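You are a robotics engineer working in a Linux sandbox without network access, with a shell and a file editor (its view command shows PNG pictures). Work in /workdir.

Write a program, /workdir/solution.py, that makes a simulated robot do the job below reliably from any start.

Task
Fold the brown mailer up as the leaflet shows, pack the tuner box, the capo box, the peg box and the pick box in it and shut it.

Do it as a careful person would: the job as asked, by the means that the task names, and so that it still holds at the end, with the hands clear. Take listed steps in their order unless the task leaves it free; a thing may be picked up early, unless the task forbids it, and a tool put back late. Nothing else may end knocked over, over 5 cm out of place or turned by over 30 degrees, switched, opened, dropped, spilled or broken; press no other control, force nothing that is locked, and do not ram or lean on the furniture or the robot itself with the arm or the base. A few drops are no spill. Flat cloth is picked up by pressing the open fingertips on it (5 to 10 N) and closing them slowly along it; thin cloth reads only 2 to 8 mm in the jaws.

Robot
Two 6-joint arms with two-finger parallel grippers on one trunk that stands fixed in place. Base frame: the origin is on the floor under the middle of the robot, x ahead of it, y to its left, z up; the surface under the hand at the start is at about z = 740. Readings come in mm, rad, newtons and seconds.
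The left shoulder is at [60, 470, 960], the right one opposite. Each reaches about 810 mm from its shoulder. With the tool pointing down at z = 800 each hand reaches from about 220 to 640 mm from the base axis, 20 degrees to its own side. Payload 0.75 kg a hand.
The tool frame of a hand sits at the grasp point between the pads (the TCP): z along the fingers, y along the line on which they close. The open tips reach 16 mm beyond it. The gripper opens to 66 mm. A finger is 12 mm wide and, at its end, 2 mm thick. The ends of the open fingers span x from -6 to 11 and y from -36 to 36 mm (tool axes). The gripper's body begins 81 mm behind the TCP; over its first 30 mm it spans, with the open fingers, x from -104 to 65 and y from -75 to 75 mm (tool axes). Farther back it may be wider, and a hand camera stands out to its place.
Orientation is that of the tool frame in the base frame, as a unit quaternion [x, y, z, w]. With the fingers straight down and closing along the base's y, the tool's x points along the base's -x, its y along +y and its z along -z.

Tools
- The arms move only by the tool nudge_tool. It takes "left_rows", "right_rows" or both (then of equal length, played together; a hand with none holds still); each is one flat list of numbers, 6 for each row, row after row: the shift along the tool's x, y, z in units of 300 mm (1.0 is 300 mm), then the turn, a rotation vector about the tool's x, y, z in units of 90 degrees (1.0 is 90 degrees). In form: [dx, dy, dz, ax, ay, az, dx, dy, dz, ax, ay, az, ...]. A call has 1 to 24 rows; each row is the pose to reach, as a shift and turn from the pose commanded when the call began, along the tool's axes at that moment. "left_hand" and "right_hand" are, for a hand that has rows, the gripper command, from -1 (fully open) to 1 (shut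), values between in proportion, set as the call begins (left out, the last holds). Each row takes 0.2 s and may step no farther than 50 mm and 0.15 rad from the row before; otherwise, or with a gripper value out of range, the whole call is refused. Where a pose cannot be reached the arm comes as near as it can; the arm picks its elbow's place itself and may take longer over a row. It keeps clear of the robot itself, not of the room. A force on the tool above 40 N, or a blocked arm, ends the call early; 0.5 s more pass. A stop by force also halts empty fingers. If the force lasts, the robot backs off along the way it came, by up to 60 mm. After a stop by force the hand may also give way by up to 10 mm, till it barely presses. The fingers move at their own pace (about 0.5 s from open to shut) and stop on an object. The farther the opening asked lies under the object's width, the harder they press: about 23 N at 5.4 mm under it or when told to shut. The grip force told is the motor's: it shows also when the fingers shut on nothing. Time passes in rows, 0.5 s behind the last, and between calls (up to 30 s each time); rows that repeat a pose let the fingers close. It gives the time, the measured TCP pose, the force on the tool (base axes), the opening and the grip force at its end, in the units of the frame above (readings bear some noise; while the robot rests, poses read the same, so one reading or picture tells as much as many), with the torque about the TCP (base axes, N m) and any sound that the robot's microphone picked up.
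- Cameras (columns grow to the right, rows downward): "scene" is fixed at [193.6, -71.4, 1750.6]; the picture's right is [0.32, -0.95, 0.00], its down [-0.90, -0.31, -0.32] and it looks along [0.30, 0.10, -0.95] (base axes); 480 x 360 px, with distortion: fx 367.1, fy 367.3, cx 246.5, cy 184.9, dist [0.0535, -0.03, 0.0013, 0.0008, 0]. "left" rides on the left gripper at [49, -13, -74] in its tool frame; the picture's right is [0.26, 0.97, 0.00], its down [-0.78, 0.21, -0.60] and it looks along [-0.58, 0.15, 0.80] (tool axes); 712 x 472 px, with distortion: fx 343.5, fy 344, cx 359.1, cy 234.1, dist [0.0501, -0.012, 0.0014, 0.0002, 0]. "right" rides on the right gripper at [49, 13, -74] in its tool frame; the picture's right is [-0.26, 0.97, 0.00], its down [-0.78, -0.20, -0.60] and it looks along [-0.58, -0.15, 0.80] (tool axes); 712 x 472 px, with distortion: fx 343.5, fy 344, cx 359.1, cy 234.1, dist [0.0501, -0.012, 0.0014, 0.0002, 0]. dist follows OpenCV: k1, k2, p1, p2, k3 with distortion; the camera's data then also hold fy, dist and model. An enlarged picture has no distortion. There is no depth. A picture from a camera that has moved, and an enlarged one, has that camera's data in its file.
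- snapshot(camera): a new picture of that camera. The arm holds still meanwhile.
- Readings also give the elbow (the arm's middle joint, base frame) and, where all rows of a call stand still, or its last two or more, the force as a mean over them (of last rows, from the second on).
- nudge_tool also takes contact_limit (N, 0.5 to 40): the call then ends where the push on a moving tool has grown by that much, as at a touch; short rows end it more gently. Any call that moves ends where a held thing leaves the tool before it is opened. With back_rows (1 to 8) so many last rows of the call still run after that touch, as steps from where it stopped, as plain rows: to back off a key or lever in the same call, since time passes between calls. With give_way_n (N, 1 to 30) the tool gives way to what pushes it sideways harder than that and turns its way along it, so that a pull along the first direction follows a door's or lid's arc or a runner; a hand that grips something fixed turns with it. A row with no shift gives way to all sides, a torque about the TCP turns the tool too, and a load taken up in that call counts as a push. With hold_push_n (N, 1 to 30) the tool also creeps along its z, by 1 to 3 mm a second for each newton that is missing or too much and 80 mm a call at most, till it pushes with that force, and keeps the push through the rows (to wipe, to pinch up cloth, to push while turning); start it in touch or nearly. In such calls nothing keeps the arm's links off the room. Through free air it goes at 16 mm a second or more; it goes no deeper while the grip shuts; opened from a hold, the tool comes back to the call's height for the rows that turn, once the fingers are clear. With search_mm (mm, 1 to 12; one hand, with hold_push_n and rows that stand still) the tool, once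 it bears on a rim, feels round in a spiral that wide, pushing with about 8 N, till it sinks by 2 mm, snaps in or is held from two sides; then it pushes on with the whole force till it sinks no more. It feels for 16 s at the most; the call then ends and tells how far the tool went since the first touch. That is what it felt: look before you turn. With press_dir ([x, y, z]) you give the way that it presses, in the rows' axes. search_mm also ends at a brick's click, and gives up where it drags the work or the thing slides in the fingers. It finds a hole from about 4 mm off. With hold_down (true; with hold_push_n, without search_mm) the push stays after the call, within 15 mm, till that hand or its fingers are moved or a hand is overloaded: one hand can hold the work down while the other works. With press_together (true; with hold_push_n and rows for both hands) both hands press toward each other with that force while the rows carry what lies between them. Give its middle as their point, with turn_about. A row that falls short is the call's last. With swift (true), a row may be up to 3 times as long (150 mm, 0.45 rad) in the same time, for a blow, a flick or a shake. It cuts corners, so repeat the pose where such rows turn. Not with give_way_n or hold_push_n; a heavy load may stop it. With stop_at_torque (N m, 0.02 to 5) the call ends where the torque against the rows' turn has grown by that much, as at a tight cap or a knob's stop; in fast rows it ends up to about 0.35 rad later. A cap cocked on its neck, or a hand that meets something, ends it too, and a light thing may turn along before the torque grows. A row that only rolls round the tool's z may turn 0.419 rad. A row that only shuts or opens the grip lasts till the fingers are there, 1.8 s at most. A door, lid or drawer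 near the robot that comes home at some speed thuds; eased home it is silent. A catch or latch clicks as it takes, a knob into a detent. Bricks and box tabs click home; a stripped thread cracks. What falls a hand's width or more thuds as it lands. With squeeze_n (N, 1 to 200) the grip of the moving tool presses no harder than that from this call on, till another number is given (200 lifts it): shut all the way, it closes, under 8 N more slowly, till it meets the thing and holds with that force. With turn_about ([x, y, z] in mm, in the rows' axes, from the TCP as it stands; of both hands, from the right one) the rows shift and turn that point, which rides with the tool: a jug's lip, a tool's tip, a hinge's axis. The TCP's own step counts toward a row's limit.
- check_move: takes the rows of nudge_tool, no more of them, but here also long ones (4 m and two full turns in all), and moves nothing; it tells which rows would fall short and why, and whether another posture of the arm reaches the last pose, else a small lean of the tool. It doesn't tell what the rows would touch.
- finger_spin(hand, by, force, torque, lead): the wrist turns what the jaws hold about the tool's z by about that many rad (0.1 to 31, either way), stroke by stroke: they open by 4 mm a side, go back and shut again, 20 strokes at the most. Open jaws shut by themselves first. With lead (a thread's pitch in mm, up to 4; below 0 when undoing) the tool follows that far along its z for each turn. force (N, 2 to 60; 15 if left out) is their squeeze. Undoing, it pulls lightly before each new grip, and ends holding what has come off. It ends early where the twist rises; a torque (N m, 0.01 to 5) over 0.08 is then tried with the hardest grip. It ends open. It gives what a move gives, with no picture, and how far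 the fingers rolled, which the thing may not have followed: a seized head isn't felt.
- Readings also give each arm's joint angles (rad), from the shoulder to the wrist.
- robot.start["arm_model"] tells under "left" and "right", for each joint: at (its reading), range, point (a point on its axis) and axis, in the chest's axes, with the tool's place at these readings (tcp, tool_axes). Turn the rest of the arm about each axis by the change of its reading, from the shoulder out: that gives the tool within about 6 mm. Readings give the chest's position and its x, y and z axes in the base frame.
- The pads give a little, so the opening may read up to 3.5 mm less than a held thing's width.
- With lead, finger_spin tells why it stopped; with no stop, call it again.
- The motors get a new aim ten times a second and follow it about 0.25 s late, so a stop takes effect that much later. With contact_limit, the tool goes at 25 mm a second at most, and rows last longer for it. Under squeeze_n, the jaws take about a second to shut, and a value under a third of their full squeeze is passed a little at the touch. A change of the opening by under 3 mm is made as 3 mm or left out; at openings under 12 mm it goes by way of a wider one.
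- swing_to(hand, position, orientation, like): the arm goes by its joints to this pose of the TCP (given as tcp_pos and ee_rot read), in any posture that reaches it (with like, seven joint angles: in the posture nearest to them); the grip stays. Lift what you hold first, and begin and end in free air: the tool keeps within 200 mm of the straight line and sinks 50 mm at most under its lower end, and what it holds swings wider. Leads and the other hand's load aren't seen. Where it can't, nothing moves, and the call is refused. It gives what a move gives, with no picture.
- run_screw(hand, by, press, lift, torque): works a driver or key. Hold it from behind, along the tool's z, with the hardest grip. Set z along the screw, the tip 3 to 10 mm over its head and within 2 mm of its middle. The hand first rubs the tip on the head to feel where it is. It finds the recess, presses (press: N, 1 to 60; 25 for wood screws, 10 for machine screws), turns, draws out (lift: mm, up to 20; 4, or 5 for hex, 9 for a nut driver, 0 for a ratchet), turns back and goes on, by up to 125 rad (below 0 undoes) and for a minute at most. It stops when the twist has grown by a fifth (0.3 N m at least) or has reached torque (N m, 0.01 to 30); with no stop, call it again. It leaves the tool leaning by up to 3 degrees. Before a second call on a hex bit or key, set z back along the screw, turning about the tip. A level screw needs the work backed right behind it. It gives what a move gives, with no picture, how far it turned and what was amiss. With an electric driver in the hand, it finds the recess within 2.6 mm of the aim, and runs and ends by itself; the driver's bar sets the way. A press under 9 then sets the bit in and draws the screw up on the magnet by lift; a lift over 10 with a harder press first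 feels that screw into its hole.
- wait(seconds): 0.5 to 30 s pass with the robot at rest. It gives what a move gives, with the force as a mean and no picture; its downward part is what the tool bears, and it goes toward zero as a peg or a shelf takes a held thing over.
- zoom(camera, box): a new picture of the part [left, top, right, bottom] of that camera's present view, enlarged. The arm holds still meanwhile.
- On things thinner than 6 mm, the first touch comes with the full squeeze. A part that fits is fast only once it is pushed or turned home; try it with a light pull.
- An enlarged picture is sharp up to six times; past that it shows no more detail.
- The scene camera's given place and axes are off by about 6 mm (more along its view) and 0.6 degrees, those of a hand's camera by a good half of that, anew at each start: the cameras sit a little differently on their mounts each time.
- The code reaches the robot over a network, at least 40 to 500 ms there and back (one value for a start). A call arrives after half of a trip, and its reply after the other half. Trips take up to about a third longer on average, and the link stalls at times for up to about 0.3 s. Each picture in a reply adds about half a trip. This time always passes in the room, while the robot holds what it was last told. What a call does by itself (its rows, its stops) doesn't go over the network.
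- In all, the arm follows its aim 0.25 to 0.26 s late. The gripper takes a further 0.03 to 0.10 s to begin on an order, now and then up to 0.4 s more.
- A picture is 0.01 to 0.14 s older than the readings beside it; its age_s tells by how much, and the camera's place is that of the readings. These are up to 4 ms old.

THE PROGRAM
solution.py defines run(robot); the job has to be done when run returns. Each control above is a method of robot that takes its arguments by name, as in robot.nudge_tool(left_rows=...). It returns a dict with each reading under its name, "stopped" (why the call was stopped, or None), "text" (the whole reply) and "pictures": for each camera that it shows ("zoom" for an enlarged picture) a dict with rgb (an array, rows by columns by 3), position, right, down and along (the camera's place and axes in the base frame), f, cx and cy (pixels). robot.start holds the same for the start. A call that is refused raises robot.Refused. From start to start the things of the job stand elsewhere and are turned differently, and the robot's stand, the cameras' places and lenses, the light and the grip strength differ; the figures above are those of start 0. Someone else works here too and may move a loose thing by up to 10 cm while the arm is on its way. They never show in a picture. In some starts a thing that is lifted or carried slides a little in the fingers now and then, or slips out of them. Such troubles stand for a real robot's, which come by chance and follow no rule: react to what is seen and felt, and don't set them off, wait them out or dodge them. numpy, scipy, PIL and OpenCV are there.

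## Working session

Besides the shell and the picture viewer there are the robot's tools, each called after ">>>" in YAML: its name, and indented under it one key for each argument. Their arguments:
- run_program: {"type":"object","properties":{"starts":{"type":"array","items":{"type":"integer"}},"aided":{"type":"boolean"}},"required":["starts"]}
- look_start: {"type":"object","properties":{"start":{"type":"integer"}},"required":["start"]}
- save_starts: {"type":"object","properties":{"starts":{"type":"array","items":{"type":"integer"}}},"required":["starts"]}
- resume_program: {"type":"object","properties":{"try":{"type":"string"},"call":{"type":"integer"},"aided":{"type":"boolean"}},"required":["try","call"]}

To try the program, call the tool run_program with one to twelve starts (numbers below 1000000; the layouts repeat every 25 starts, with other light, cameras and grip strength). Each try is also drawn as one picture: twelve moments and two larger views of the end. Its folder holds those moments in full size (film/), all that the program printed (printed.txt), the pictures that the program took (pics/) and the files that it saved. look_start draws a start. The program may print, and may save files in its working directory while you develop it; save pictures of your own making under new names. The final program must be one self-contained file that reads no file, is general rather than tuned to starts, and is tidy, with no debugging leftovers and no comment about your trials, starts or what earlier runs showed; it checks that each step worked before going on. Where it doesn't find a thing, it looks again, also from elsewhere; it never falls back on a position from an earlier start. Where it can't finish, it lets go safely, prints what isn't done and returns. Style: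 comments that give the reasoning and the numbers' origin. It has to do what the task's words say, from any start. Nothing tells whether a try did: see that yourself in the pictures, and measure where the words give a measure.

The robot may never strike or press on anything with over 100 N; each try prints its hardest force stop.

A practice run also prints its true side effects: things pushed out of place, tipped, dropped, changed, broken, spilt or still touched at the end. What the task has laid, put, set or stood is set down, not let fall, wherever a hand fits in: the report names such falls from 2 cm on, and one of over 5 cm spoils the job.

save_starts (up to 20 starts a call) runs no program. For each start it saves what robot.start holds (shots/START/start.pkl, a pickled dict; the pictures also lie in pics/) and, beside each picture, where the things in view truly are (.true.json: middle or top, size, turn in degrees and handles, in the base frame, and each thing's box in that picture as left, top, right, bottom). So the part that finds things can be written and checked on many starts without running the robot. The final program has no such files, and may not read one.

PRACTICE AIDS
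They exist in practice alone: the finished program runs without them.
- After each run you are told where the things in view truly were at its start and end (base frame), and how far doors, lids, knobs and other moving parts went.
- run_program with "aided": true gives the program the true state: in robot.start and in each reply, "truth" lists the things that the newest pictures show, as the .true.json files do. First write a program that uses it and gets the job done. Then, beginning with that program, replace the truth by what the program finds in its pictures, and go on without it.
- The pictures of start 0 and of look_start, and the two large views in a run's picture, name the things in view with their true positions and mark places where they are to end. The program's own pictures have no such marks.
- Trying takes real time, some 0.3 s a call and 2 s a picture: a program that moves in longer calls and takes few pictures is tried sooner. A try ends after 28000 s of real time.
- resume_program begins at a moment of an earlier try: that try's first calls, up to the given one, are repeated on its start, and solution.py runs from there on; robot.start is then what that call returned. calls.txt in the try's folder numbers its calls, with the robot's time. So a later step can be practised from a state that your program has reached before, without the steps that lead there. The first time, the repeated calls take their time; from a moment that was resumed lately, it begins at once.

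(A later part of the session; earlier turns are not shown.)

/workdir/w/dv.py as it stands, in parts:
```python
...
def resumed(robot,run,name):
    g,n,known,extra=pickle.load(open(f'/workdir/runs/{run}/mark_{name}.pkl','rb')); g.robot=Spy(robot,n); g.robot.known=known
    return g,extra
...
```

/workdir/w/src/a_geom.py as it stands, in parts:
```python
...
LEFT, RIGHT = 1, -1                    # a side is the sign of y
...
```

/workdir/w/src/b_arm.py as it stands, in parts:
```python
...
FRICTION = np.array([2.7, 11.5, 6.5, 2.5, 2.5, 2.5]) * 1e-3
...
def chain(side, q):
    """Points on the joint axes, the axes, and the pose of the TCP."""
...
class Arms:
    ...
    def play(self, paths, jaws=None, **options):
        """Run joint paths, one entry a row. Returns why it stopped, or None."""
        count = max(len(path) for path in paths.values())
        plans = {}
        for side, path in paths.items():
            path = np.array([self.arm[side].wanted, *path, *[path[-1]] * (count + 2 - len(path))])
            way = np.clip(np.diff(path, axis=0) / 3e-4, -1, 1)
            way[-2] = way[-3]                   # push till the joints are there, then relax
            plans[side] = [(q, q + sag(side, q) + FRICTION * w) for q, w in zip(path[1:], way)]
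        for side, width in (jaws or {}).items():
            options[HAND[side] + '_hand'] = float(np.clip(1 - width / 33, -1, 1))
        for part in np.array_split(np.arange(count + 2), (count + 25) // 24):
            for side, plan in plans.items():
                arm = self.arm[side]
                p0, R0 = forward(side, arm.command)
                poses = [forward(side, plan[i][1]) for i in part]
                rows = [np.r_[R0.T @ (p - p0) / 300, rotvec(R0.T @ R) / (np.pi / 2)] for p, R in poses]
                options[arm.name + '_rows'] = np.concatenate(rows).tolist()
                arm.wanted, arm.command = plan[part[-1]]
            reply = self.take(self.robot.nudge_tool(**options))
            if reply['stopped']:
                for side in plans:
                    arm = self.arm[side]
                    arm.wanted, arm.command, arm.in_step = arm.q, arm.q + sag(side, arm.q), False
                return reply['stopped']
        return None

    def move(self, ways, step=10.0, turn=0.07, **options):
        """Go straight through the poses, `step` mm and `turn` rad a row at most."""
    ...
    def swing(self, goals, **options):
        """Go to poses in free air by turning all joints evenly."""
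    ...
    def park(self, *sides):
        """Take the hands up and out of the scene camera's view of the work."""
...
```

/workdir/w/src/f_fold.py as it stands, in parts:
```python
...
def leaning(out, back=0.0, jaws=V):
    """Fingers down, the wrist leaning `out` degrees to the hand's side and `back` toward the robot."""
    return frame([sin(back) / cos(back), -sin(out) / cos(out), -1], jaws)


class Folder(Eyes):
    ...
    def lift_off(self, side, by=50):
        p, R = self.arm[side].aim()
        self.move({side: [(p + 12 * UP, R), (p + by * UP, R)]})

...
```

```bash
cd /workdir/w; cat src/d_see.py src/e_look.py; cat mo.py; ls ../runs/018_start18 ../runs/018_start18/film; cat ../runs/018_start18/printed.txt | head -80
```

```text
from c_model import *
# --------------------------------------------------------------------------
# Seeing the mailer. Its faces are brown; the table is grey and its cut edges
# are nearly black, so red minus blue drops to nothing along its outline.
# --------------------------------------------------------------------------


def project(camera, points):
    d = np.asarray(points, float) - camera['position']
    z = np.maximum(d @ camera['along'], 1.0)
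    x, y = d @ camera['right'] / z, d @ camera['down'] / z
    if camera.get('dist') is not None:
        k1, k2, p1, p2, k3 = camera['dist']
        r2 = np.minimum(x * x + y * y, 3.0)
        g = 1 + k1 * r2 + k2 * r2 ** 2 + k3 * r2 ** 3
        x, y = (x * g + 2 * p1 * x * y + p2 * (r2 + 2 * x * x),
                y * g + p1 * (r2 + 2 * y * y) + 2 * p2 * x * y)
    return np.stack([camera['f'] * x + camera['cx'], camera.get('fy', camera['f']) * y + camera['cy']], -1)


def view_axes(camera):
    return np.column_stack([camera['right'], camera['down'], camera['along']])


def shifted(camera, by):
    """The camera moved by by[:3] (mm) and turned by by[3:] (rad)."""
    view = rot(by[3:]) @ view_axes(camera)
    return dict(camera, position=camera['position'] + by[:3], right=view[:, 0], down=view[:, 1], along=view[:, 2])


def sample(image, pixels, outside=0.0):
    return map_coordinates(image, [pixels[..., 1], pixels[..., 0]], order=1, cval=outside)


def table_colour(rgb):
    """The table is the commonest of the bright things that are least brown."""
    f = cv2.GaussianBlur(rgb.astype(np.float32), (0, 0), 1.5)
    grey, warmth = f.mean(2), np.log((f[..., 0] + 4) / (f[..., 2] + 4))
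    bright = grey > 0.6 * np.percentile(grey, 90)
    return np.median(f[bright & (warmth < np.percentile(warmth[bright], 10) + 0.1)], 0)


class Sight:
    """A picture with its true camera, its colours taken relative to the table's."""

    def __init__(self, camera, white=None):
        self.camera = camera
        white = table_colour(camera['rgb']) if white is None else white
        self.colour = cv2.GaussianBlur(camera['rgb'].astype(np.float32), (0, 0), 0.7) / white.astype(np.float32)
        self.brown = self.colour[..., 0] - self.colour[..., 2]
        # The arms are the only broad dark grey things; what they hide counts neither way.
        dark = (self.colour.mean(2) < 0.42) & (self.brown < 0.05)
        arms = cv2.morphologyEx(dark.astype(np.uint8), cv2.MORPH_OPEN, np.ones((9, 9), np.uint8))
        self.brown[cv2.dilate(arms, np.ones((7, 7), np.uint8)) > 0] = np.nan


def make_marks(spacing=4.0):
    """Points along all panel borders: panel number, flat place, outward normal."""
    marks, fences = [], []
    for number, (_, _, _, outline) in enumerate(PANELS.values()):
        outline = np.array(outline, np.float32)
        if cv2.contourArea(outline, True) < 0:
            outline = outline[::-1]
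        for a, b in zip(outline, np.roll(outline, -1, 0)):
            length = np.linalg.norm(b - a)
            t, n = (b - a) / length, int((length - 3) / spacing)
            marks += [(number, *(a + t * (1.5 + (k + 0.5) / n * (length - 3))), 0, t[1], -t[0], 0) for k in range(n)]
        hull = cv2.convexHull(outline)[:, 0].astype(float)
        sides = np.roll(hull, -1, 0) - hull
        normals = sides[:, ::-1] * [1, -1] / np.linalg.norm(sides, axis=1)[:, None]
        fences.append((normals, (normals * hull).sum(1)))
    marks = np.array(marks, float)
    return marks[:, 0].astype(int), marks[:, 1:4], marks[:, 4:7], fences


MARK_PANEL, MARK_AT, MARK_OUT, FENCES = make_marks()


def panel_poses(mailer):
    placed = mailer.placed().values()
    return np.array([R for R, _ in placed]), np.array([t for _, t in placed])


def first_hit(poses, eye, targets):
    """For rays from the eye: how far along (1 is the target) a card face is met, and whose."""
    nearest, whose = np.full(len(targets), np.inf), np.full(len(targets), -1)
    for number, (R, t, (normals, limits)) in enumerate(zip(*poses, FENCES)):
        start, ray = (eye - t) @ R, (targets - eye) @ R
        far = (np.sign(start[2]) * CARD / 2 - start[2]) / (ray[:, 2] + 1e-12)
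        hit = (far > 0) & (far < nearest) & ((start[:2] + far[:, None] * ray[:, :2]) @ normals.T < limits).all(1)
        nearest[hit], whose[hit] = far[hit], number
    return nearest, whose


class Border:
    """The marks at which a camera sees a brown face end, for one state of the mailer."""

    def __init__(self, mailer, camera):
        poses = panel_poses(mailer)
        R, t = poses[0][MARK_PANEL], poses[1][MARK_PANEL]
        eye, normal = camera['position'], R[:, :, 2]
        flat = MARK_AT + np.outer(np.sign(((eye - t) * normal).sum(1)), UP) * CARD / 2
        at, out = np.einsum('nij,nj->ni', R, flat) + t, np.einsum('nij,nj->ni', R, MARK_OUT)
        distance = np.linalg.norm(at - eye, axis=1)
        ray, pixel = (at - eye) / distance[:, None], distance / camera['f']
        across = np.cross(np.cross(normal, out), ray)
        across /= np.linalg.norm(across, axis=1)[:, None]
        across *= np.sign((across * out).sum(1))[:, None]
        step = across * pixel[:, None]
        seen = (first_hit(poses, eye, at - 0.5 * step)[1] == MARK_PANEL) & (first_hit(poses, eye, at - 3 * step)[1] >= 0)
        # Just outside there has to be no other face, or else the panel's own dark cut edge.
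        band = -CARD * np.sign(flat[:, 2]) * (normal * across).sum(1) / pixel
        beyond = np.minimum(first_hit(poses, eye, at + step)[0], first_hit(poses, eye, at + 3 * step)[0])
        keep = seen & (np.isinf(beyond) | (band > 1.8) & ((beyond - 1) * distance > 6))
        self.panel, self.flat, self.at = MARK_PANEL[keep], flat[keep], at[keep]
        self.pixels = project(camera, self.at)
        self.normals = project(camera, self.at + step[keep]) - self.pixels
        along = project(camera, self.at + np.cross(normal, out)[keep]) - self.pixels
        along /= np.linalg.norm(along, axis=1)[:, None]
        self.normals -= along * (self.normals * along).sum(1)[:, None]
        self.normals /= np.linalg.norm(self.normals, axis=1)[:, None]

    def points(self, mailer):
        R, t = panel_poses(mailer)
        return np.einsum('nij,nj->ni', R[self.panel], self.flat) + t[self.panel]

    def match(self, sight, reach):
        """Search `reach` pixels either way. Returns the pixels found, which were, and which were in view."""
        steps = np.arange(-reach - 2, reach + 2.01, 0.5)
        brown = sample(sight.brown, self.pixels[:, None] + steps[None, :, None] * self.normals[:, None], np.nan)
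        inner, outer = brown[:, :-8], np.minimum(brown[:, 8:], brown[:, 6:-2])
        drop = np.nan_to_num(brown[:, 2:-6] - brown[:, 6:-2])
        score = drop * ((outer < 0.55 * inner) & (inner > 0.05)) * (1 - 0.3 * (steps[4:-4] / reach) ** 2)
        rows, best = np.arange(len(score)), score.argmax(1)
        k = np.clip(best, 1, score.shape[1] - 2)
        a, b, c = drop[rows, k - 1], drop[rows, k], drop[rows, k + 1]
        offset = steps[4 + k] + 0.5 * np.clip((a - c) / (2 * (a - 2 * b + c) - 1e-9), -1, 1)
        found = (k == best) & (score[rows, k] > 0.025)
        return self.pixels + offset[:, None] * self.normals, found, np.isfinite(brown[:, len(steps) // 2])


def robust_step(misses, x, spread, scale):
    """One Gauss-Newton step on pixel misses, with a prior of the given spread round 0."""
    e = misses(x)
    J = np.column_stack([(misses(x + d) - e) / d.sum() for d in np.diag(spread * 0.01)])
    weights = 1 / (1 + (e / scale) ** 2)
    H = J.T @ (J * weights[:, None]) + np.diag(spread ** -2.0)
    return x - np.linalg.solve(H, J.T @ (weights * e) + x / spread ** 2), H


def locate_camera(sight, mailer):
    """Where a camera stood, from its view of the flat blank: (camera, information matrix) or None."""
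    told = sight.camera
    # An arm's pose is off by up to 6 degrees: first try picture shifts and rolls that large.
    mask = cv2.GaussianBlur(np.nan_to_num(np.clip(sight.brown / 0.2, 0, 1) * 2 - 1), (0, 0), 3)
    shifts = np.mgrid[-60:61:6, -60:61:6].reshape(2, -1).T
    best, x = -np.inf, np.zeros(6)
    for roll in np.radians(np.arange(-8, 9, 2)):
        border = Border(mailer, shifted(told, np.r_[0, 0, 0, roll * told['along']]))
        at = border.pixels + shifts[:, None]
        score = (sample(mask, at - 5 * border.normals) - sample(mask, at + 5 * border.normals)).sum(1)
        if score.max() > best:
            best, (du, dv) = score.max(), 0.85 * shifts[score.argmax()] / told['f']
            x[3:] = roll * told['along'] + dv * told['right'] - du * told['down']
    for reach in (20, 12, 8, 5, 4, 3):
        border = Border(mailer, shifted(told, x))
        pixels, found, in_view = border.match(sight, reach)
        if found.sum() < 60:
            return None

        def misses(by):
            return ((project(shifted(told, by), border.at) - pixels) * border.normals).sum(1)[found]

        for _ in range(3):
            x, H = robust_step(misses, x, np.array([15, 15, 15, 0.1, 0.1, 0.1]), max(0.7, reach / 6))
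    if (np.abs(misses(x)) < 1).sum() < 0.7 * in_view.sum():
        return None
    return shifted(told, x), H


def refine(sights, mailer, spread, reaches=(8, 5, 3, 3)):
    """Fit the named parts of the state; `spread` tells how far each may be off."""
    names, x = list(spread), np.zeros(len(spread))

    def state(by):
        return mailer.but(**{name: mailer[name] + d for name, d in zip(names, by)})

    for reach in reaches:
        borders = [Border(state(x), sight.camera) for sight in sights]
        matches = [border.match(sight, reach) for border, sight in zip(borders, sights)]

        def misses(by):
            return np.concatenate([((project(s.camera, b.points(state(by))) - m[0]) * b.normals).sum(1)[m[1]]
                                   for s, b, m in zip(sights, borders, matches)])

        for _ in range(2):
            x, _ = robust_step(misses, x, np.array(list(spread.values()), float), max(0.7, reach / 5))
    return state(x)


def agreement(sights, mailer, names=PANELS):
    """How many border marks of these panels are in view, and the share of them that is seen in place."""
    numbers = [list(PANELS).index(name) for name in names]
    hits = total = 0
    for sight in sights:
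        border = Border(mailer, sight.camera)
        pixels, found, in_view = border.match(sight, 3)
        mine = np.isin(border.panel, numbers) & in_view
        hits += (mine & found & (np.linalg.norm(pixels - border.pixels, axis=1) < 1.5)).sum()
        total += mine.sum()
    return total, hits / max(total, 1)


from d_see import *
# --------------------------------------------------------------------------
# Looking and calibrating.
# --------------------------------------------------------------------------
POSE = ('x', 'y', 'yaw')

# Views of the flat blank for calibration, as for the left hand: lean of the
# fingers toward the robot and toward the other side (as slopes), roll (rad),
# the camera's distance, and how far left of the middle it looks. They differ
# in every joint and span the postures in which the hands then work.
CALIBRATION_VIEWS = ((0, 0.35, 0, 330, 60), (-0.1, 0.5, 1.5, 280, 30), (0, 1.2, 1.5, 260, 90),
                     (0, 1.4, 0, 260, 90), (0.3, 1.0, 0.4, 260, 20), (-0.5, 0.9, -1.3, 260, 60),
                     (0.3, 0.3, -1.2, 280, 110), (-0.6, 0.1, 2.4, 260, 110))


def find_blank(sight):
    """The flat blank anywhere within reach, by matching its shape on a map of the table."""
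    cell, reach = 4.0, 75                       # mm; cells from the middle to the farthest corner
    xs, ys = np.arange(-100, 900, cell), np.arange(-600, 600, cell)
    ground = np.stack([*np.meshgrid(xs, ys, indexing='ij'), np.full((len(xs), len(ys)), TABLE)], -1)
    brown = sample(sight.brown, project(sight.camera, ground), np.nan)
    brown = np.nan_to_num(np.clip(brown / 0.2, 0, 1) * 2 - 1).astype(np.float32)
    best = -np.inf, None
    for yaw in range(-180, 180, 4):
        shape = np.zeros((2 * reach + 1,) * 2, np.uint8)
        for _, _, _, outline in PANELS.values():
            corners = np.array(outline) @ rot_z(np.radians(yaw))[:2, :2].T / cell + reach
            cv2.fillPoly(shape, [np.round(corners[:, ::-1]).astype(np.int32)], 1)
        # Only a band each side of the outline counts, so the wooden floor gains nothing.
        brush = np.ones((7, 7), np.uint8)
        pattern = 2.0 * shape - cv2.erode(shape, brush) - cv2.dilate(shape, brush)
        score = cv2.matchTemplate(brown, pattern.astype(np.float32), cv2.TM_CCORR)
        i, j = np.unravel_index(score.argmax(), score.shape)
        if score[i, j] > best[0]:
            best = score[i, j], Mailer(x=xs[i + reach], y=ys[j + reach], yaw=float(yaw))
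    return refine([sight], best[1], dict(x=10, y=10, yaw=5))


class Eyes(Arms):
    """The arms with their cameras and what is known of the mailer."""

    def __init__(self, robot):
        super().__init__(robot)
        self.scene = dict(robot.start['pictures']['scene'])
        self.scene_error = np.zeros(6)
        self.mailer = None

    def overview(self):
        return Sight(shifted(self.robot.snapshot(camera='scene')['pictures']['scene'], self.scene_error))

    def close_view(self, points):
        """An enlarged scene picture that just holds these points."""
        pixels = project(shifted(self.scene, self.scene_error), points)
        size = np.array(self.scene['rgb'].shape[1::-1], float)
        middle = (pixels.max(0) + pixels.min(0)) / 2
        half = size / 2 * np.clip(((np.ptp(pixels, axis=0) + 12) / size).max(), 1 / 6, 1)
        middle = np.clip(middle, half, size - half)
        box = [int(round(v)) for v in (*(middle - half), *(middle + half))]
        return Sight(shifted(self.robot.zoom(camera='scene', box=box)['pictures']['zoom'], self.scene_error))

    def mailer_view(self, mailer=None, names=PANELS):
        placed = (mailer or self.mailer).placed()
        return self.close_view([placed[n][0] @ [*p, 0] + placed[n][1] for n in names for p in PANELS[n][3]])

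    def hand_view(self, side):
        arm = self.arm[side]
        return Sight(arm.camera(self.robot.snapshot(camera=arm.name)['pictures'][arm.name]))

    def look_for_blank(self):
        """Find the flat blank with the scene camera. Returns the close view too."""
        for _ in range(3):
            rough = find_blank(self.overview())
            sight = self.mailer_view(rough)
            located = locate_camera(sight, rough)
            if located:
                return refine([sight], rough, dict(x=10, y=10, yaw=5)), sight
            self.park()
        raise Trouble('the flat mailer was not found')

    def calibration_views(self, side, blank):
        arm, views = self.arm[side], []
        for back, across, roll, distance, v in CALIBRATION_VIEWS:
            R = frame([-back, -side * across, -1], [0, 1, 0]) @ rot_z(side * roll)
            eye = blank.point([20, 0, 0]) + [0, side * v, 0] - distance * R @ unit([-0.35, 0, 0.93])
            eye[0] = max(eye[0], 270)           # off the robot's deck
            p = eye - R @ arm.mount[0]
            p[2] = max(p[2], TABLE + 100)
            while (q := arm.joints_for((p, R))) is None or q[2] < 0.6:
                p += [-3, 10 * side, 0]         # back toward the shoulder till the elbow is bent
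                if abs(p[1]) > 400:
                    break
            else:
                self.swing({side: (p, R)})
                sight = self.hand_view(side)
                located = locate_camera(sight, blank)
                if located:
                    # Edge noise of half a pixel, plus what the arm model can't explain.
                    spread = np.linalg.inv(located[1]) / 4 + np.diag([0.3] * 3 + [0.001] * 3) ** 2
                    views.append((arm, arm.q.copy(), located[0], np.linalg.cholesky(np.linalg.inv(spread)).T))
        self.park(side)
        return views

    def calibrate(self):
        """Use the flat blank as a target to find the errors of both arms and all cameras."""
        n = len(ERROR_SPREAD)
        spread = np.r_[ERROR_SPREAD, ERROR_SPREAD, 12, 12, 0.02]
        for _ in range(4):
            blank, sight = self.look_for_blank()
            views = {side: self.calibration_views(side, blank) for side in HAND}
            after, _ = self.look_for_blank()
            if max(abs(after[k] - blank[k]) for k in POSE) > 1 or min(map(len, views.values())) < 5:
                continue                        # it was moved meanwhile, or badly seen
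            middle = blank.point([0, 0, 0])

            def corrected(camera, x):
                """A camera located against the blank, when the blank truly lies x[-3:] farther."""
                lever = camera['position'] - middle
                return shifted(camera, np.r_[rot_z(x[-1]) @ lever - lever + [x[-3], x[-2], 0], 0, 0, x[-1]])

            def misses(x):
                out = [x / spread]
                for arm, q, located, weight in views[LEFT] + views[RIGHT]:
                    model = arm.camera({}, q, x[:n] if arm.side == LEFT else x[n:2 * n])
                    seen = corrected(located, x)
                    out.append(weight @ np.r_[model['position'] - seen['position'],
                                              rotvec(view_axes(model) @ view_axes(seen).T)])
                return np.concatenate(out)

            fit = least_squares(misses, 0 * spread, x_scale=spread, loss='soft_l1', f_scale=3, max_nfev=12)
            if np.median(np.abs(fit.fun[len(spread):])) > 2:
                continue
            x = fit.x
            self.arm[LEFT].errors, self.arm[RIGHT].errors = x[:n], x[n:2 * n]
            seen, told = corrected(locate_camera(sight, blank)[0], x), sight.camera
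            self.scene_error = np.r_[seen['position'] - told['position'], rotvec(view_axes(seen) @ view_axes(told).T)]
            self.mailer = blank.but(x=blank['x'] + x[-3], y=blank['y'] + x[-2], yaw=blank['yaw'] + np.degrees(x[-1]))
            return
        raise Trouble('the arms could not be calibrated on the flat mailer')


#!/usr/bin/env python3
# usage: mo.py cols scale files...  -> w/a.png
import cv2,numpy as np,sys,os
cols=int(sys.argv[1]);sc=float(sys.argv[2]);fs=sys.argv[3:]
ims=[cv2.imread(f) for f in fs]
H=max(i.shape[0] for i in ims)
ims=[cv2.resize(i,None,fx=sc*H/i.shape[0],fy=sc*H/i.shape[0],interpolation=cv2.INTER_AREA if sc*H/i.shape[0]<1 else cv2.INTER_CUBIC) for i in ims]
W=max(i.shape[1] for i in ims);H=max(i.shape[0] for i in ims)
o=[]
for i,f in zip(ims,fs):
    z=np.zeros((H,W,3),np.uint8); z[:i.shape[0],:i.shape[1]]=i
    cv2.putText(z,os.path.basename(f)[:-4],(3,14),0,0.5,(0,0,255),1); o.append(z)
while len(o)%cols: o.append(np.zeros((H,W,3),np.uint8))
cv2.imwrite('/workdir/w/a.png',np.vstack([np.hstack(o[r:r+cols]) for r in range(0,len(o),cols)]))
../runs/018_start18:
calls.txt
film
film.png
mark_peeled.pkl
pics
printed.txt
solution.py

../runs/018_start18/film:
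00_122s.png
01_131s.png
02_139s.png
03_152s.png
04_160s.png
05_169s.png
06_193s.png
07_203s.png
08_214s.png
09_226s.png
10_242s.png
11_243s.png
 55 hold r tip [ -0.  121.1   2.8] lag [ 0.  -3.1 -6.8] F [-1. -1.  5.] w 0.0  @346,4,1
 57 edge l tip [ -1.  217.9   2.5] lag [  1.  -10.6  -2. ] F [-10.  17.  16.] w 64.4  @346,4,1
 58 up l tip [ -0.7 185.7  43.7] lag [ 0.7 -0.3 -0.2] F [ 0. -0. -2.] w 65.9  @346,4,1
 59 off l tip [  0.7 195.1  55.2] lag [-0.7 -0.5  1.4] F [ 3. -1. -2.] w 65.9  @346,4,1
 59 hold r tip [  0.2 121.1   2.7] lag [-0.2 -3.1 -6.7] F [-1. -1.  3.] w 0.0  @346,4,1
 62  SEEN x=349.6 y=6.2 yaw=1.4 agree 333 0.97 | TRUE  @346,3,1
 64 hold l tip [   0.5 -120.9    4.7] lag [-0.5  2.9 -8.7] F [-3.  4.  8.] w 0.0  @347,2,1
 66 edge r tip [   1.8 -215.8    1.1] lag [-1.8  8.5 -0.6] F [ -6. -10.  10.] w 64.7  @347,1,1
 67 up r tip [  -0.4 -185.6   41.8] lag [0.4 0.2 1.7] F [ 4.  1. -3.] w 65.5  @347,2,1
 68 off r tip [  -0.1 -193.3   54.8] lag [ 0.1 -1.3  1.9] F [ 3.  1. -2.] w 65.5  @347,2,1
 68 hold l tip [   1.6 -121.     4.9] lag [-1.6  3.  -8.9] F [-3.  4.  6.] w 0.0  @347,2,1
 71  SEEN x=350.1 y=6.2 yaw=1.3 agree 333 0.96 | TRUE  @347,3,1
 73 hold r tip [-80.  -27.3   3.2] lag [-2.  -2.7 -7.2] F [-2. -3.  6.] w 0.0  @348,5,1
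  !! call 76 STOP stopped in row 15 (left hand): the force on the tool passed its limit at 42 N (the readings are from after the stop); the commanded pose is now the measured one
  !! call 76 stops so far: 1, the hardest at 42 N | stopped in row 15 (left hand): the force on the tool passed its limit at 42 N (the readings are from after the stop); the commanded pose is now the measured one
 76 edge l tip [-79.5 146.7   2.8] lag [0. 0. 0.] F [-1.  1.  3.] w 65.5  @348,5,1
  !! call 77 stops so far: 1, the hardest at 42 N
 77 up l tip [-80.3 113.4  39.6] lag [ 0.3 -0.3  1.9] F [ 2. -1. -1.] w 62.8  @348,4,1
  !! call 78 stops so far: 1, the hardest at 42 N
 78 off l tip [-79.6 121.3  53.1] lag [-0.4 -0.2  2.3] F [ 3. -2. -3.] w 62.8  @348,4,1
  !! call 79 stops so far: 1, the hardest at 42 N
  !! call 80 stops so far: 1, the hardest at 42 N
  !! call 81 stops so far: 1, the hardest at 42 N
  !! call 82 stops so far: 1, the hardest at 42 N
 83  SEEN x=351.1 y=6.6 yaw=1.4 frontearL=2 agree 333 0.97 | TRUE  @348,4,1
  !! call 84 stops so far: 1, the hardest at 42 N
  !! call 85 stops so far: 1, the hardest at 42 N
 85 hold r tip [ 83.7 -27.6   4.2] lag [-1.7 -2.4 -8.2] F [ 1. -1.  0.] w 0.0  @348,4,1
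  !! call 86 stops so far: 1, the hardest at 42 N
  !! call 87 stops so far: 1, the hardest at 42 N
 87 edge l tip [ 84.8 143.6   3. ] lag [-4.8 -7.4 -2.5] F [-4.  7.  7.] w 65.5  @348,4,1
  !! call 88 stops so far: 1, the hardest at 42 N
 88 up l tip [ 78.6 113.4  38.7] lag [ 1.4 -0.3  2.8] F [ 2. -1. -2.] w 65.9  @347,1,1
  !! call 89 stops so far: 1, the hardest at 42 N
 89 off l tip [ 78.6 121.4  53.2] lag [ 1.4 -0.3  2.2] F [ 2. -2. -3.] w 65.9  @347,1,1
  !! call 90 stops so far: 1, the hardest at 42 N
  !! call 91 stops so far: 1, the hardest at 42 N
 92  SEEN x=350.5 y=3.8 yaw=1.4 frontearL=2 agree 332 0.97 | TRUE  @347,1,1
== mark peeled call 92
```

View /workdir/runs/018_start18/film.png

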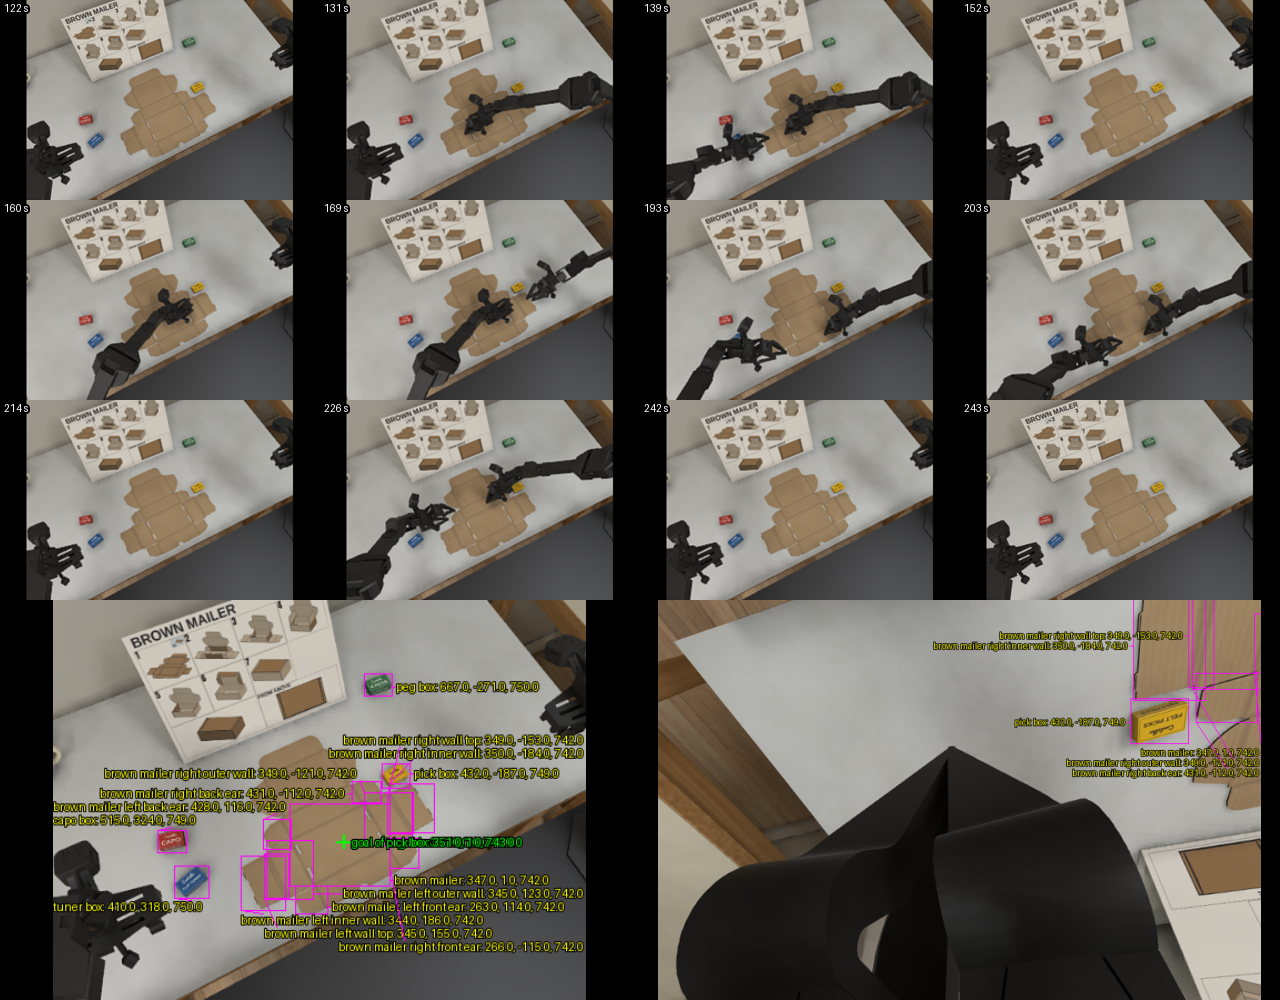

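View /workdir/start0/pics/000_scene.png

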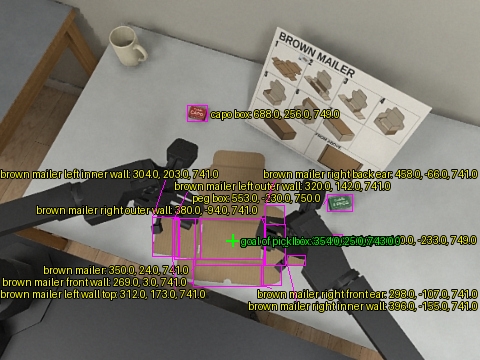

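```bash
cd /workdir; sed -i 's/odd=\[l for l in r\[.text.\].split(.\\n.) if not l.startswith((/odd=[l for l in r["text"].split("\\n") if not l.startswith(("stops so far","stopped in",/' w/dv.py; grep -n "odd=" w/dv.py
sed -i 's/arm.wanted, arm.command, arm.in_step = arm.q, arm.q + sag(side, arm.q), False/arm.wanted, arm.command, arm.in_step = arm.q, arm.q, False/' w/src/b_arm.py
cat > solution.py <<'E'
import sys
sys.path.insert(0,'/workdir/w')
from dv import *
def run(robot):
    g,_=resumed(robot,'016_start18','flat')
    log=[]
    last={}
    take=g.take
    def t2(r): last['r']=r; return take(r)
    g.take=t2
    rng=np.random.default_rng(0)
    for s,(u,v),R in ((LEFT,(-20,235),leaning(50)),(RIGHT,(-30,235),leaning(20,jaws=U)),(LEFT,(140,160),leaning(30))):
        g.swing({s:g.at(s,(u,v,50),R)},jaws={s:SHUT})
        g.move({s:[g.at(s,(u,v,z),R) for z in (8,-6)]})
        for k in range(10):
            d=rng.uniform(-4,4,3)+[u,v,-8]
            g.move({s:[g.at(s,d,R)]*3})
            a=g.arm[s]; r=last['r']
            log.append((s,a.command.copy(),a.q.copy(),np.array(r[a.name+'_wrist_force']),np.array(r[a.name+'_ft_torque'])))
        g.lift_off(s); g.park(s)
    print(r['text'])
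    pickle.dump(log,open('log.pkl','wb'))
E
```

```text
30:            odd=[l for l in r["text"].split("\n") if not l.startswith(("stops so far","stopped in",'t:','left_','right_','chest','scene','zoom','left:','right:','left joints','right joints'))]
```

>>> resume_program:
  try: "runs/016_start18"
  call: 53
  aided: true

```text
start 18: the program ran to its end; ended at 220 s after 45 calls; force stops 9, the hardest at 50 N; side effects: none; picture: runs/019_start18/film.png
truly, at the start (base frame, mm): brown mailer middle [335.0, 63.0, 741.0], turned -85.0 degrees; tuner box middle [410.0, 318.0, 750.0], turned -73.0 degrees; brown mailer inside top [339.0, 63.0, 743.0], turned -85.0 degrees; capo box middle [515.0, 324.0, 749.0], turned -103.0 degrees; peg box middle [667.0, -271.0, 750.0], turned -94.0 degrees; pick box middle [432.0, -187.0, 749.0], turned -87.0 degrees; brown mailer left lid wing middle [491.0, 181.0, 741.0], turned to 0.0 degrees (shut 90.0, open 0.0); brown mailer left back ear middle [406.0, 185.0, 741.0], turned to 0.0 degrees (shut 90.0, open 0.0); brown mailer right wall top middle [349.0, -90.0, 741.0], turned to 0.0 degrees (shut 90.0, open 0.0); brown mailer right inner wall middle [352.0, -121.0, 741.0], turned to 0.0 degrees (shut 90.0, open 0.0); brown mailer right outer wall middle [346.0, -59.0, 741.0], turned to -0.0 degrees (shut 90.0, open 0.0); brown mailer left inner wall middle [317.0, 247.0, 741.0], turned to 0.0 degrees (shut 90.0, open 0.0); brown mailer right front ear middle [263.0, -59.0, 741.0], turned to -0.0 degrees (shut 90.0, open 0.0); brown mailer left wall top middle [320.0, 216.0, 741.0], turned to 0.0 degrees (shut 90.0, open 0.0); brown mailer right back ear middle [428.0, -43.0, 741.0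], turned to 0.0 degrees (shut 90.0, open 0.0); brown mailer left outer wall middle [323.0, 184.0, 741.0], turned to -0.0 degrees (shut 90.0, open 0.0)
truly, at the end (base frame, mm): brown mailer middle [346.0, 4.0, 742.0], turned -89.0 degrees; tuner box middle [410.0, 318.0, 750.0], turned -73.0 degrees; brown mailer inside top [350.0, 4.0, 743.0], turned -89.0 degrees; capo box middle [515.0, 324.0, 749.0], turned -103.0 degrees; peg box middle [667.0, -271.0, 750.0], turned -94.0 degrees; pick box middle [432.0, -187.0, 749.0], turned -87.0 degrees; brown mailer left inner wall middle [344.0, 189.0, 742.0], turned to -0.0 degrees (shut 90.0, open 0.0); brown mailer right inner wall middle [349.0, -181.0, 742.0], turned to -0.0 degrees (shut 90.0, open 0.0); brown mailer left wall top middle [344.0, 158.0, 742.0], turned to -0.0 degrees (shut 90.0, open 0.0); brown mailer right wall top middle [348.0, -150.0, 742.0], turned to -0.1 degrees (shut 90.0, open 0.0); brown mailer left outer wall middle [345.0, 126.0, 742.0], turned to 0.0 degrees (shut 90.0, open 0.0); brown mailer left front ear middle [262.0, 117.0, 742.0], turned to 0.2 degrees (shut 90.0, open 0.0); brown mailer right front ear middle [265.0, -111.0, 742.0], turned to 0.0 degrees (shut 90.0, open 0.0); brown mailer right outer wall middle [348.0, -118.0, 742.0], turned to 0.0 degrees (shut 90.0, open 0.0); brown mailer left back ear middle [427.0, 120.0, 742.0], turned to 0.3 degrees (shut 90.0, open 0.0); brown mailer right back ear middle [430.0, -109.0, 742.0], turned to 0.0 degrees (shut 90.0, open 0.0)
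truly, parts that move: brown mailer left lid wing turns from 90 (shut) to 0 (open) degrees: 0 at the start, 0 to 0.1 on the way, 0.1 at the end; brown mailer left back ear turns from 90 (shut) to 0 (open) degrees: 0 at the start, 0 to 0.3 on the way, 0.3 at the end; brown mailer right wall top turns from 90 (shut) to 0 (open) degrees: 0 at the start, -0.1 to 0 on the way, -0.1 at the end; brown mailer right inner wall turns from 90 (shut) to 0 (open) degrees: 0 at the start, 0 to 0 on the way, -0 at the end; brown mailer right outer wall turns from 90 (shut) to 0 (open) degrees: -0 at the start, -0 to -0 on the way, 0 at the end; brown mailer left inner wall turns from 90 (shut) to 0 (open) degrees: 0 at the start, 0 to 0 on the way, -0 at the end; brown mailer right front ear turns from 90 (shut) to 0 (open) degrees: -0 at the start, -0 to -0 on the way, 0 at the end; brown mailer left wall top turns from 90 (shut) to 0 (open) degrees: 0 at the start, 0 to 0 on the way, -0 at the end
  !! call 55 STOP stopped in row 9 (left hand): the force on the tool passed its limit at 41 N (the readings are from after the stop); the commanded pose is now the measured one
  !! call 56 STOP stopped in row 3 (left hand): the force on the tool passed its limit at 50 N (the readings are from after the stop); the commanded pose is now the measured one
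  !! call 59 STOP stopped in row 2 (left hand): the force on the tool passed its limit at 46 N (the readings are from after the stop); the commanded pose is now the measured one
  !! call 62 STOP stopped in row 3 (left hand): the force on the tool passed its limit at 44 N (the readings are from after the stop); the commanded pose is now the measured one
  !! call 70 STOP stopped in row 9 (right hand): the force on the tool passed its limit at 44 N (the readings are from after the stop); the commanded pose is now the measured one
  !! call 71 STOP stopped in row 4 (right hand): the force on the tool passed its limit at 41 N (the readings are from after the stop); the commanded pose is now the measured one
  !! call 72 STOP stopped in row 4 (right hand): the force on the tool passed its limit at 45 N (the readings are from after the stop); the commanded pose is now the measured one
  !! call 80 STOP stopped in row 2 (right hand): the force on the tool passed its limit at 45 N (the readings are from after the stop); the commanded pose is now the measured one
  !! call 86 STOP stopped in row 3 (left hand): the force on the tool passed its limit at 40 N (the readings are from after the stop); the commanded pose is now the measured one
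t: 212.7
left_tcp_pos: [498.6, 171.6, 760.7]
left_ee_rot: [0.0, 0.961, -0.275, 0.016]
left_wrist_force: [-8.7, 2.9, 1.7]
left_mean force: [-7.72, 3.63, 2.32]
left_ft_torque: [-0.02, -0.11, 0.13]
left_width: 0.0
left_grip_force: 0.0
left_joint angles: [0.421, 0.775, 0.0, 1.538, 0.794, 0.719, -0.164]
left_elbow: [290.1, 367.1, 1133.0]
right_tcp_pos: [281.2, -394.6, 1010.4]
right_ee_rot: [-0.011, 1.0, 0.006, -0.018]
right_wrist_force: [-0.3, 0.4, -0.9]
right_mean force: [-0.04, -0.04, -0.21]
right_ft_torque: [0.05, -0.03, 0.0]
right_width: 2.0
right_grip_force: 0.0
right_joint angles: [0.311, -0.379, 0.0, 2.121, 0.021, 1.433, 0.283]
right_elbow: [7.1, -486.9, 1261.0]
left joints allow a turn about the tool's z of: [2.793, -3.142]
chest position: [0.0, -0.0, 960.0]
chest axes: [[1.0, 0.0, 0.0], [0.0, 1.0, 0.0], [0.0, 0.0, 1.0]]
stops so far: 9, the hardest at 50 N
```

```bash
cd /workdir/w; cat > t1.py <<'E'
from dv import *
log=pickle.load(open('../runs/019_start18/log.pkl','rb'))
D=[];T=[]
np.set_printoptions(precision=2)
for s,c,q,F,M in log:
    pts,ax,tcp,tool=chain(s,q)
    tau=-(np.cross(ax,tcp-pts)@F/1000+ax@M)
    d=c-q-sag(s,q)
    D.append(d);T.append(tau); print(s,F,d*1000,tau)
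D=np.array(D);T=np.array(T)
for i in range(6):
    k=np.polyfit(D[:,i],T[:,i],1); print(i,k,np.std(T[:,i]-np.polyval(k,D[:,i])))
E
python3 t1.py; grep -v '^$' ../runs/019_start18/calls.txt | sed -n 53,62p | cut -c1-200
```

```text
1 [0.4 1.3 6.1] [ 0.   10.35  2.33 -0.66 -3.84  0.  ] [ 0.76  1.78  0.46 -0.34  0.29 -0.1 ]
1 [-1.5 -0.6  8.3] [ -3.28  19.68   3.51   2.22 -10.03  -4.52] [-0.09  2.22  0.11 -0.24 -0.45 -0.14]
1 [-14.8   4.7  29.1] [ -3.62  32.23 -10.13   6.67 -10.44 -20.19] [-0.88  5.48 -4.21  1.01 -1.23 -0.36]
1 [-0.3  1.6  6.3] [ 0.   10.38  2.3  -0.67 -3.84  0.  ] [ 0.68  1.59  0.07 -0.21  0.41 -0.15]
1 [-12.2   9.4  29. ] [ 12.29  29.45 -13.9    5.14  -9.18 -41.97] [ 1.11  5.71 -3.64  0.56 -0.36 -0.5 ]
1 [-5.9  1.7 24.7] [ -4.38  30.11   3.55   5.5  -10.05 -38.38] [ 0.29  5.97 -0.77 -0.34 -0.74 -0.49]
1 [-0.4  0.7  5.1] [ 0.   10.34  2.33 -0.66 -3.83  0.  ] [ 0.34  1.32  0.09 -0.12  0.33 -0.05]
1 [-3.1  2.  21.1] [ -0.15  27.3   -0.36  -8.18 -10.09 -14.94] [ 0.47  5.54  0.16 -0.23 -0.62 -0.13]
1 [-5.8  6.5 16.7] [  2.47  20.05  -7.44  -4.71  -7.49 -11.46] [ 0.91  3.57 -1.62  0.34 -0.62 -0.15]
1 [-14.1   5.3  29.6] [ -4.27  30.37 -15.15  -5.43 -12.88 -23.68] [-0.41  5.73 -3.95  0.75 -1.13 -0.5 ]
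-1 [-1.1 -0.6  4.7] [ 0.   11.96  4.1  -0.77 -0.57  0.  ] [-0.07  1.35  0.21 -0.11 -0.31 -0.04]
-1 [-0.4 -0.1  3. ] [ 0.   11.97  4.12 -0.77 -0.58  0.  ] [-0.14  0.94  0.32 -0.02 -0.19  0.06]
-1 [-3.4 -2.6  7.1] [-0.99 16.19  4.42 -6.13 -8.67  9.83] [-0.27  1.32 -0.99  0.16 -1.02  0.04]
-1 [ -9.6 -12.   29.8] [ 11.72  30.25   1.3   -2.27 -17.6   11.36] [ 0.79  7.05 -1.78  0.41 -2.23  0.  ]
-1 [-14.2 -12.6  25.2] [ 12.27  32.3   -5.88  -1.87 -15.09   5.48] [ 0.22  4.93 -4.17  0.47 -2.55 -0.18]
-1 [-13.4 -14.   26.1] [ 10.01  29.22 -11.74  -8.71 -10.01   6.21] [ 0.65  5.1  -4.17  0.71 -2.43 -0.09]
-1 [ 0.2 -1.3  7.4] [  3.46  17.09   7.66 -10.83  -5.86   9.94] [ 0.37  2.36  0.94 -0.16 -0.22 -0.04]
-1 [-13.  -11.   29.6] [  4.97  37.12   2.56   1.64 -14.94  -5.56] [ 0.01  6.82 -2.57  0.26 -2.44 -0.12]
-1 [-13.  -13.4  22.4] [ 16.03  31.78  -5.26   0.77 -11.33  -1.05] [ 0.73  4.08 -4.36  0.58 -2.17 -0.19]
-1 [-0.1 -0.5  5.7] [ 0.   11.96  4.15 -0.77 -0.58  0.  ] [ 0.1   1.78  0.7  -0.17 -0.29 -0.05]
1 [-0.9  2.7  5.1] [ 0.   17.71  6.2  -1.72 -0.46  0.  ] [ 0.9   2.24  0.62  0.04 -0.11  0.03]
1 [-6.7  2.7  1.9] [ 1.88 21.5   1.43  0.35  0.44  0.38] [-0.75 -0.41 -2.14  0.26 -1.19 -0.03]
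1 [ 3.  -1.4  3.1] [-2.01 15.66 13.75 -2.11 -3.97 -0.13] [ 0.09  2.03  1.83 -0.4   0.17  0.02]
1 [ 7.1 -2.2 -1.1] [ 2.51  7.62 11.83 -5.83  2.35 -0.98] [ 0.99  0.71  2.28 -0.29  1.07  0.01]
1 [-5.   0.8  1.3] [-4.89 18.14  5.02 -4.57  2.86  0.29] [-1.03 -0.28 -1.46  0.05 -0.89 -0.06]
1 [ 0.8  0.7 -1.9] [ 0.42 11.27  2.66 -6.59  5.55  1.74] [ 0.7  -0.83 -0.28  0.09  0.34 -0.1 ]
1 [-7.6  2.   2.4] [-0.54 23.48 -6.47 -8.38  6.79  3.6 ] [-1.26 -0.19 -2.15  0.15 -1.32 -0.04]
1 [ 2.2 -1.2 -0.6] [ 1.76 14.63 10.68 -1.48 -1.67  2.38] [ 0.14  0.22  0.81 -0.18  0.41 -0.  ]
1 [ 4.9 -2.4 -1.1] [-1.17 13.    8.5  -7.72  3.    8.83] [ 0.24  0.36  1.59 -0.22  0.66  0.05]
1 [-8.7  2.9  1.7] [ 1.89 21.37  3.78 -1.34  0.98  0.89] [-1.19 -0.82 -2.83  0.31 -1.49 -0.05]
0 [56.91  0.04] 0.5764973641162432
1 [225.47  -2.03] 1.484212000332767
2 [229.13  -1.26] 1.0528031855862547
3 [12.91  0.14] 0.36100000669883353
4 [92.1  -0.21] 0.7761368133417944
5 [10.69 -0.08] 0.07302700995457088
53 122.7 s zoom
54 127.5 s nudge_tool
55 130.0 s nudge_tool
56 131.3 s nudge_tool
57 133.4 s nudge_tool
58 135.2 s nudge_tool
59 136.5 s nudge_tool
60 138.6 s nudge_tool
61 140.4 s nudge_tool
62 141.7 s nudge_tool
```

```bash
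cd /workdir/runs/019_start18; sed -n 80,98p calls.txt; ls film; python3 ../../w/mo.py 3 1 film/08* film/09* film/10*
```

```text
80 180.2 s nudge_tool
81 182.7 s nudge_tool
82 187.7 s nudge_tool
83 188.7 s swing_to
84 192.3 s nudge_tool
85 194.9 s nudge_tool
86 196.2 s nudge_tool
87 198.1 s nudge_tool
88 199.9 s nudge_tool
89 201.7 s nudge_tool
90 203.6 s nudge_tool
91 205.4 s nudge_tool
92 207.2 s nudge_tool
93 209.2 s nudge_tool
94 210.9 s nudge_tool
95 212.7 s nudge_tool
96 215.1 s nudge_tool
97 218.7 s nudge_tool
98 219.7 s swing_to
00_122s.png
01_130s.png
02_139s.png
03_147s.png
04_156s.png
05_165s.png
06_165s.png
07_175s.png
08_188s.png
09_198s.png
10_209s.png
11_220s.png
```

View /workdir/w/a.png

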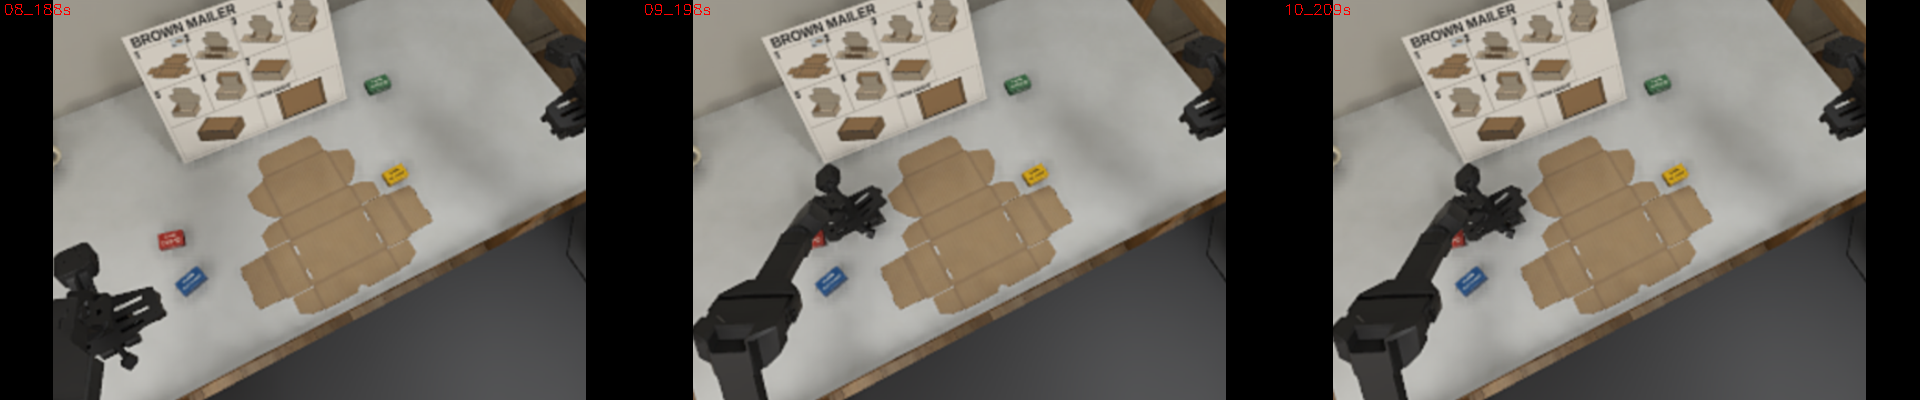

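```bash
cd /workdir; sed -i 's/arm.wanted, arm.command, arm.in_step = arm.q, arm.q, False/arm.wanted, arm.command, arm.in_step = arm.q, arm.q + sag(side, arm.q), False/' w/src/b_arm.py
cat > solution.py <<'E'
import sys
sys.path.insert(0,'/workdir/w')
from dv import *
import b_arm
def run(robot):
    g,_=resumed(robot,'016_start18','flat')
    log=[]
    last={}
    take=g.take
    def t2(r): last['r']=r; return take(r)
    g.take=t2
    rng=np.random.default_rng(0)
    def rec(s,tag):
        a=g.arm[s]; r=last['r']
        log.append((s,a.command.copy(),a.q.copy(),np.array(r[a.name+'_wrist_force']),np.array(r[a.name+'_ft_torque']),tag,a.in_step,a.wanted.copy()))
    for s,(u,v),R in ((LEFT,(-20,235),leaning(50)),(RIGHT,(-30,235),leaning(20,jaws=U)),(LEFT,(140,160),leaning(30)),(RIGHT,(0,-100),leaning(45))):
        g.swing({s:g.at(s,(u,v,50),R)},jaws={s:SHUT}); rec(s,'air')
        for k in range(4):
            g.move({s:[g.at(s,rng.uniform(-10,10,3)+[u,v,30],R)]}); rec(s,'air')
        g.move({s:[g.at(s,(u,v,z),R) for z in (8,0)]}); rec(s,'on')
        keepf=b_arm.FRICTION.copy(); b_arm.FRICTION*=0
        for k in range(9):
            d=rng.uniform(-3,3,3)*[1,1,.7]+[u,v,-3]
            g.move({s:[g.at(s,d,R)]*2}); rec(s,'on')
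        b_arm.FRICTION+=keepf
        g.lift_off(s); g.park(s)
    pickle.dump(log,open('log.pkl','wb'))
E
```

```text
(no output)
```

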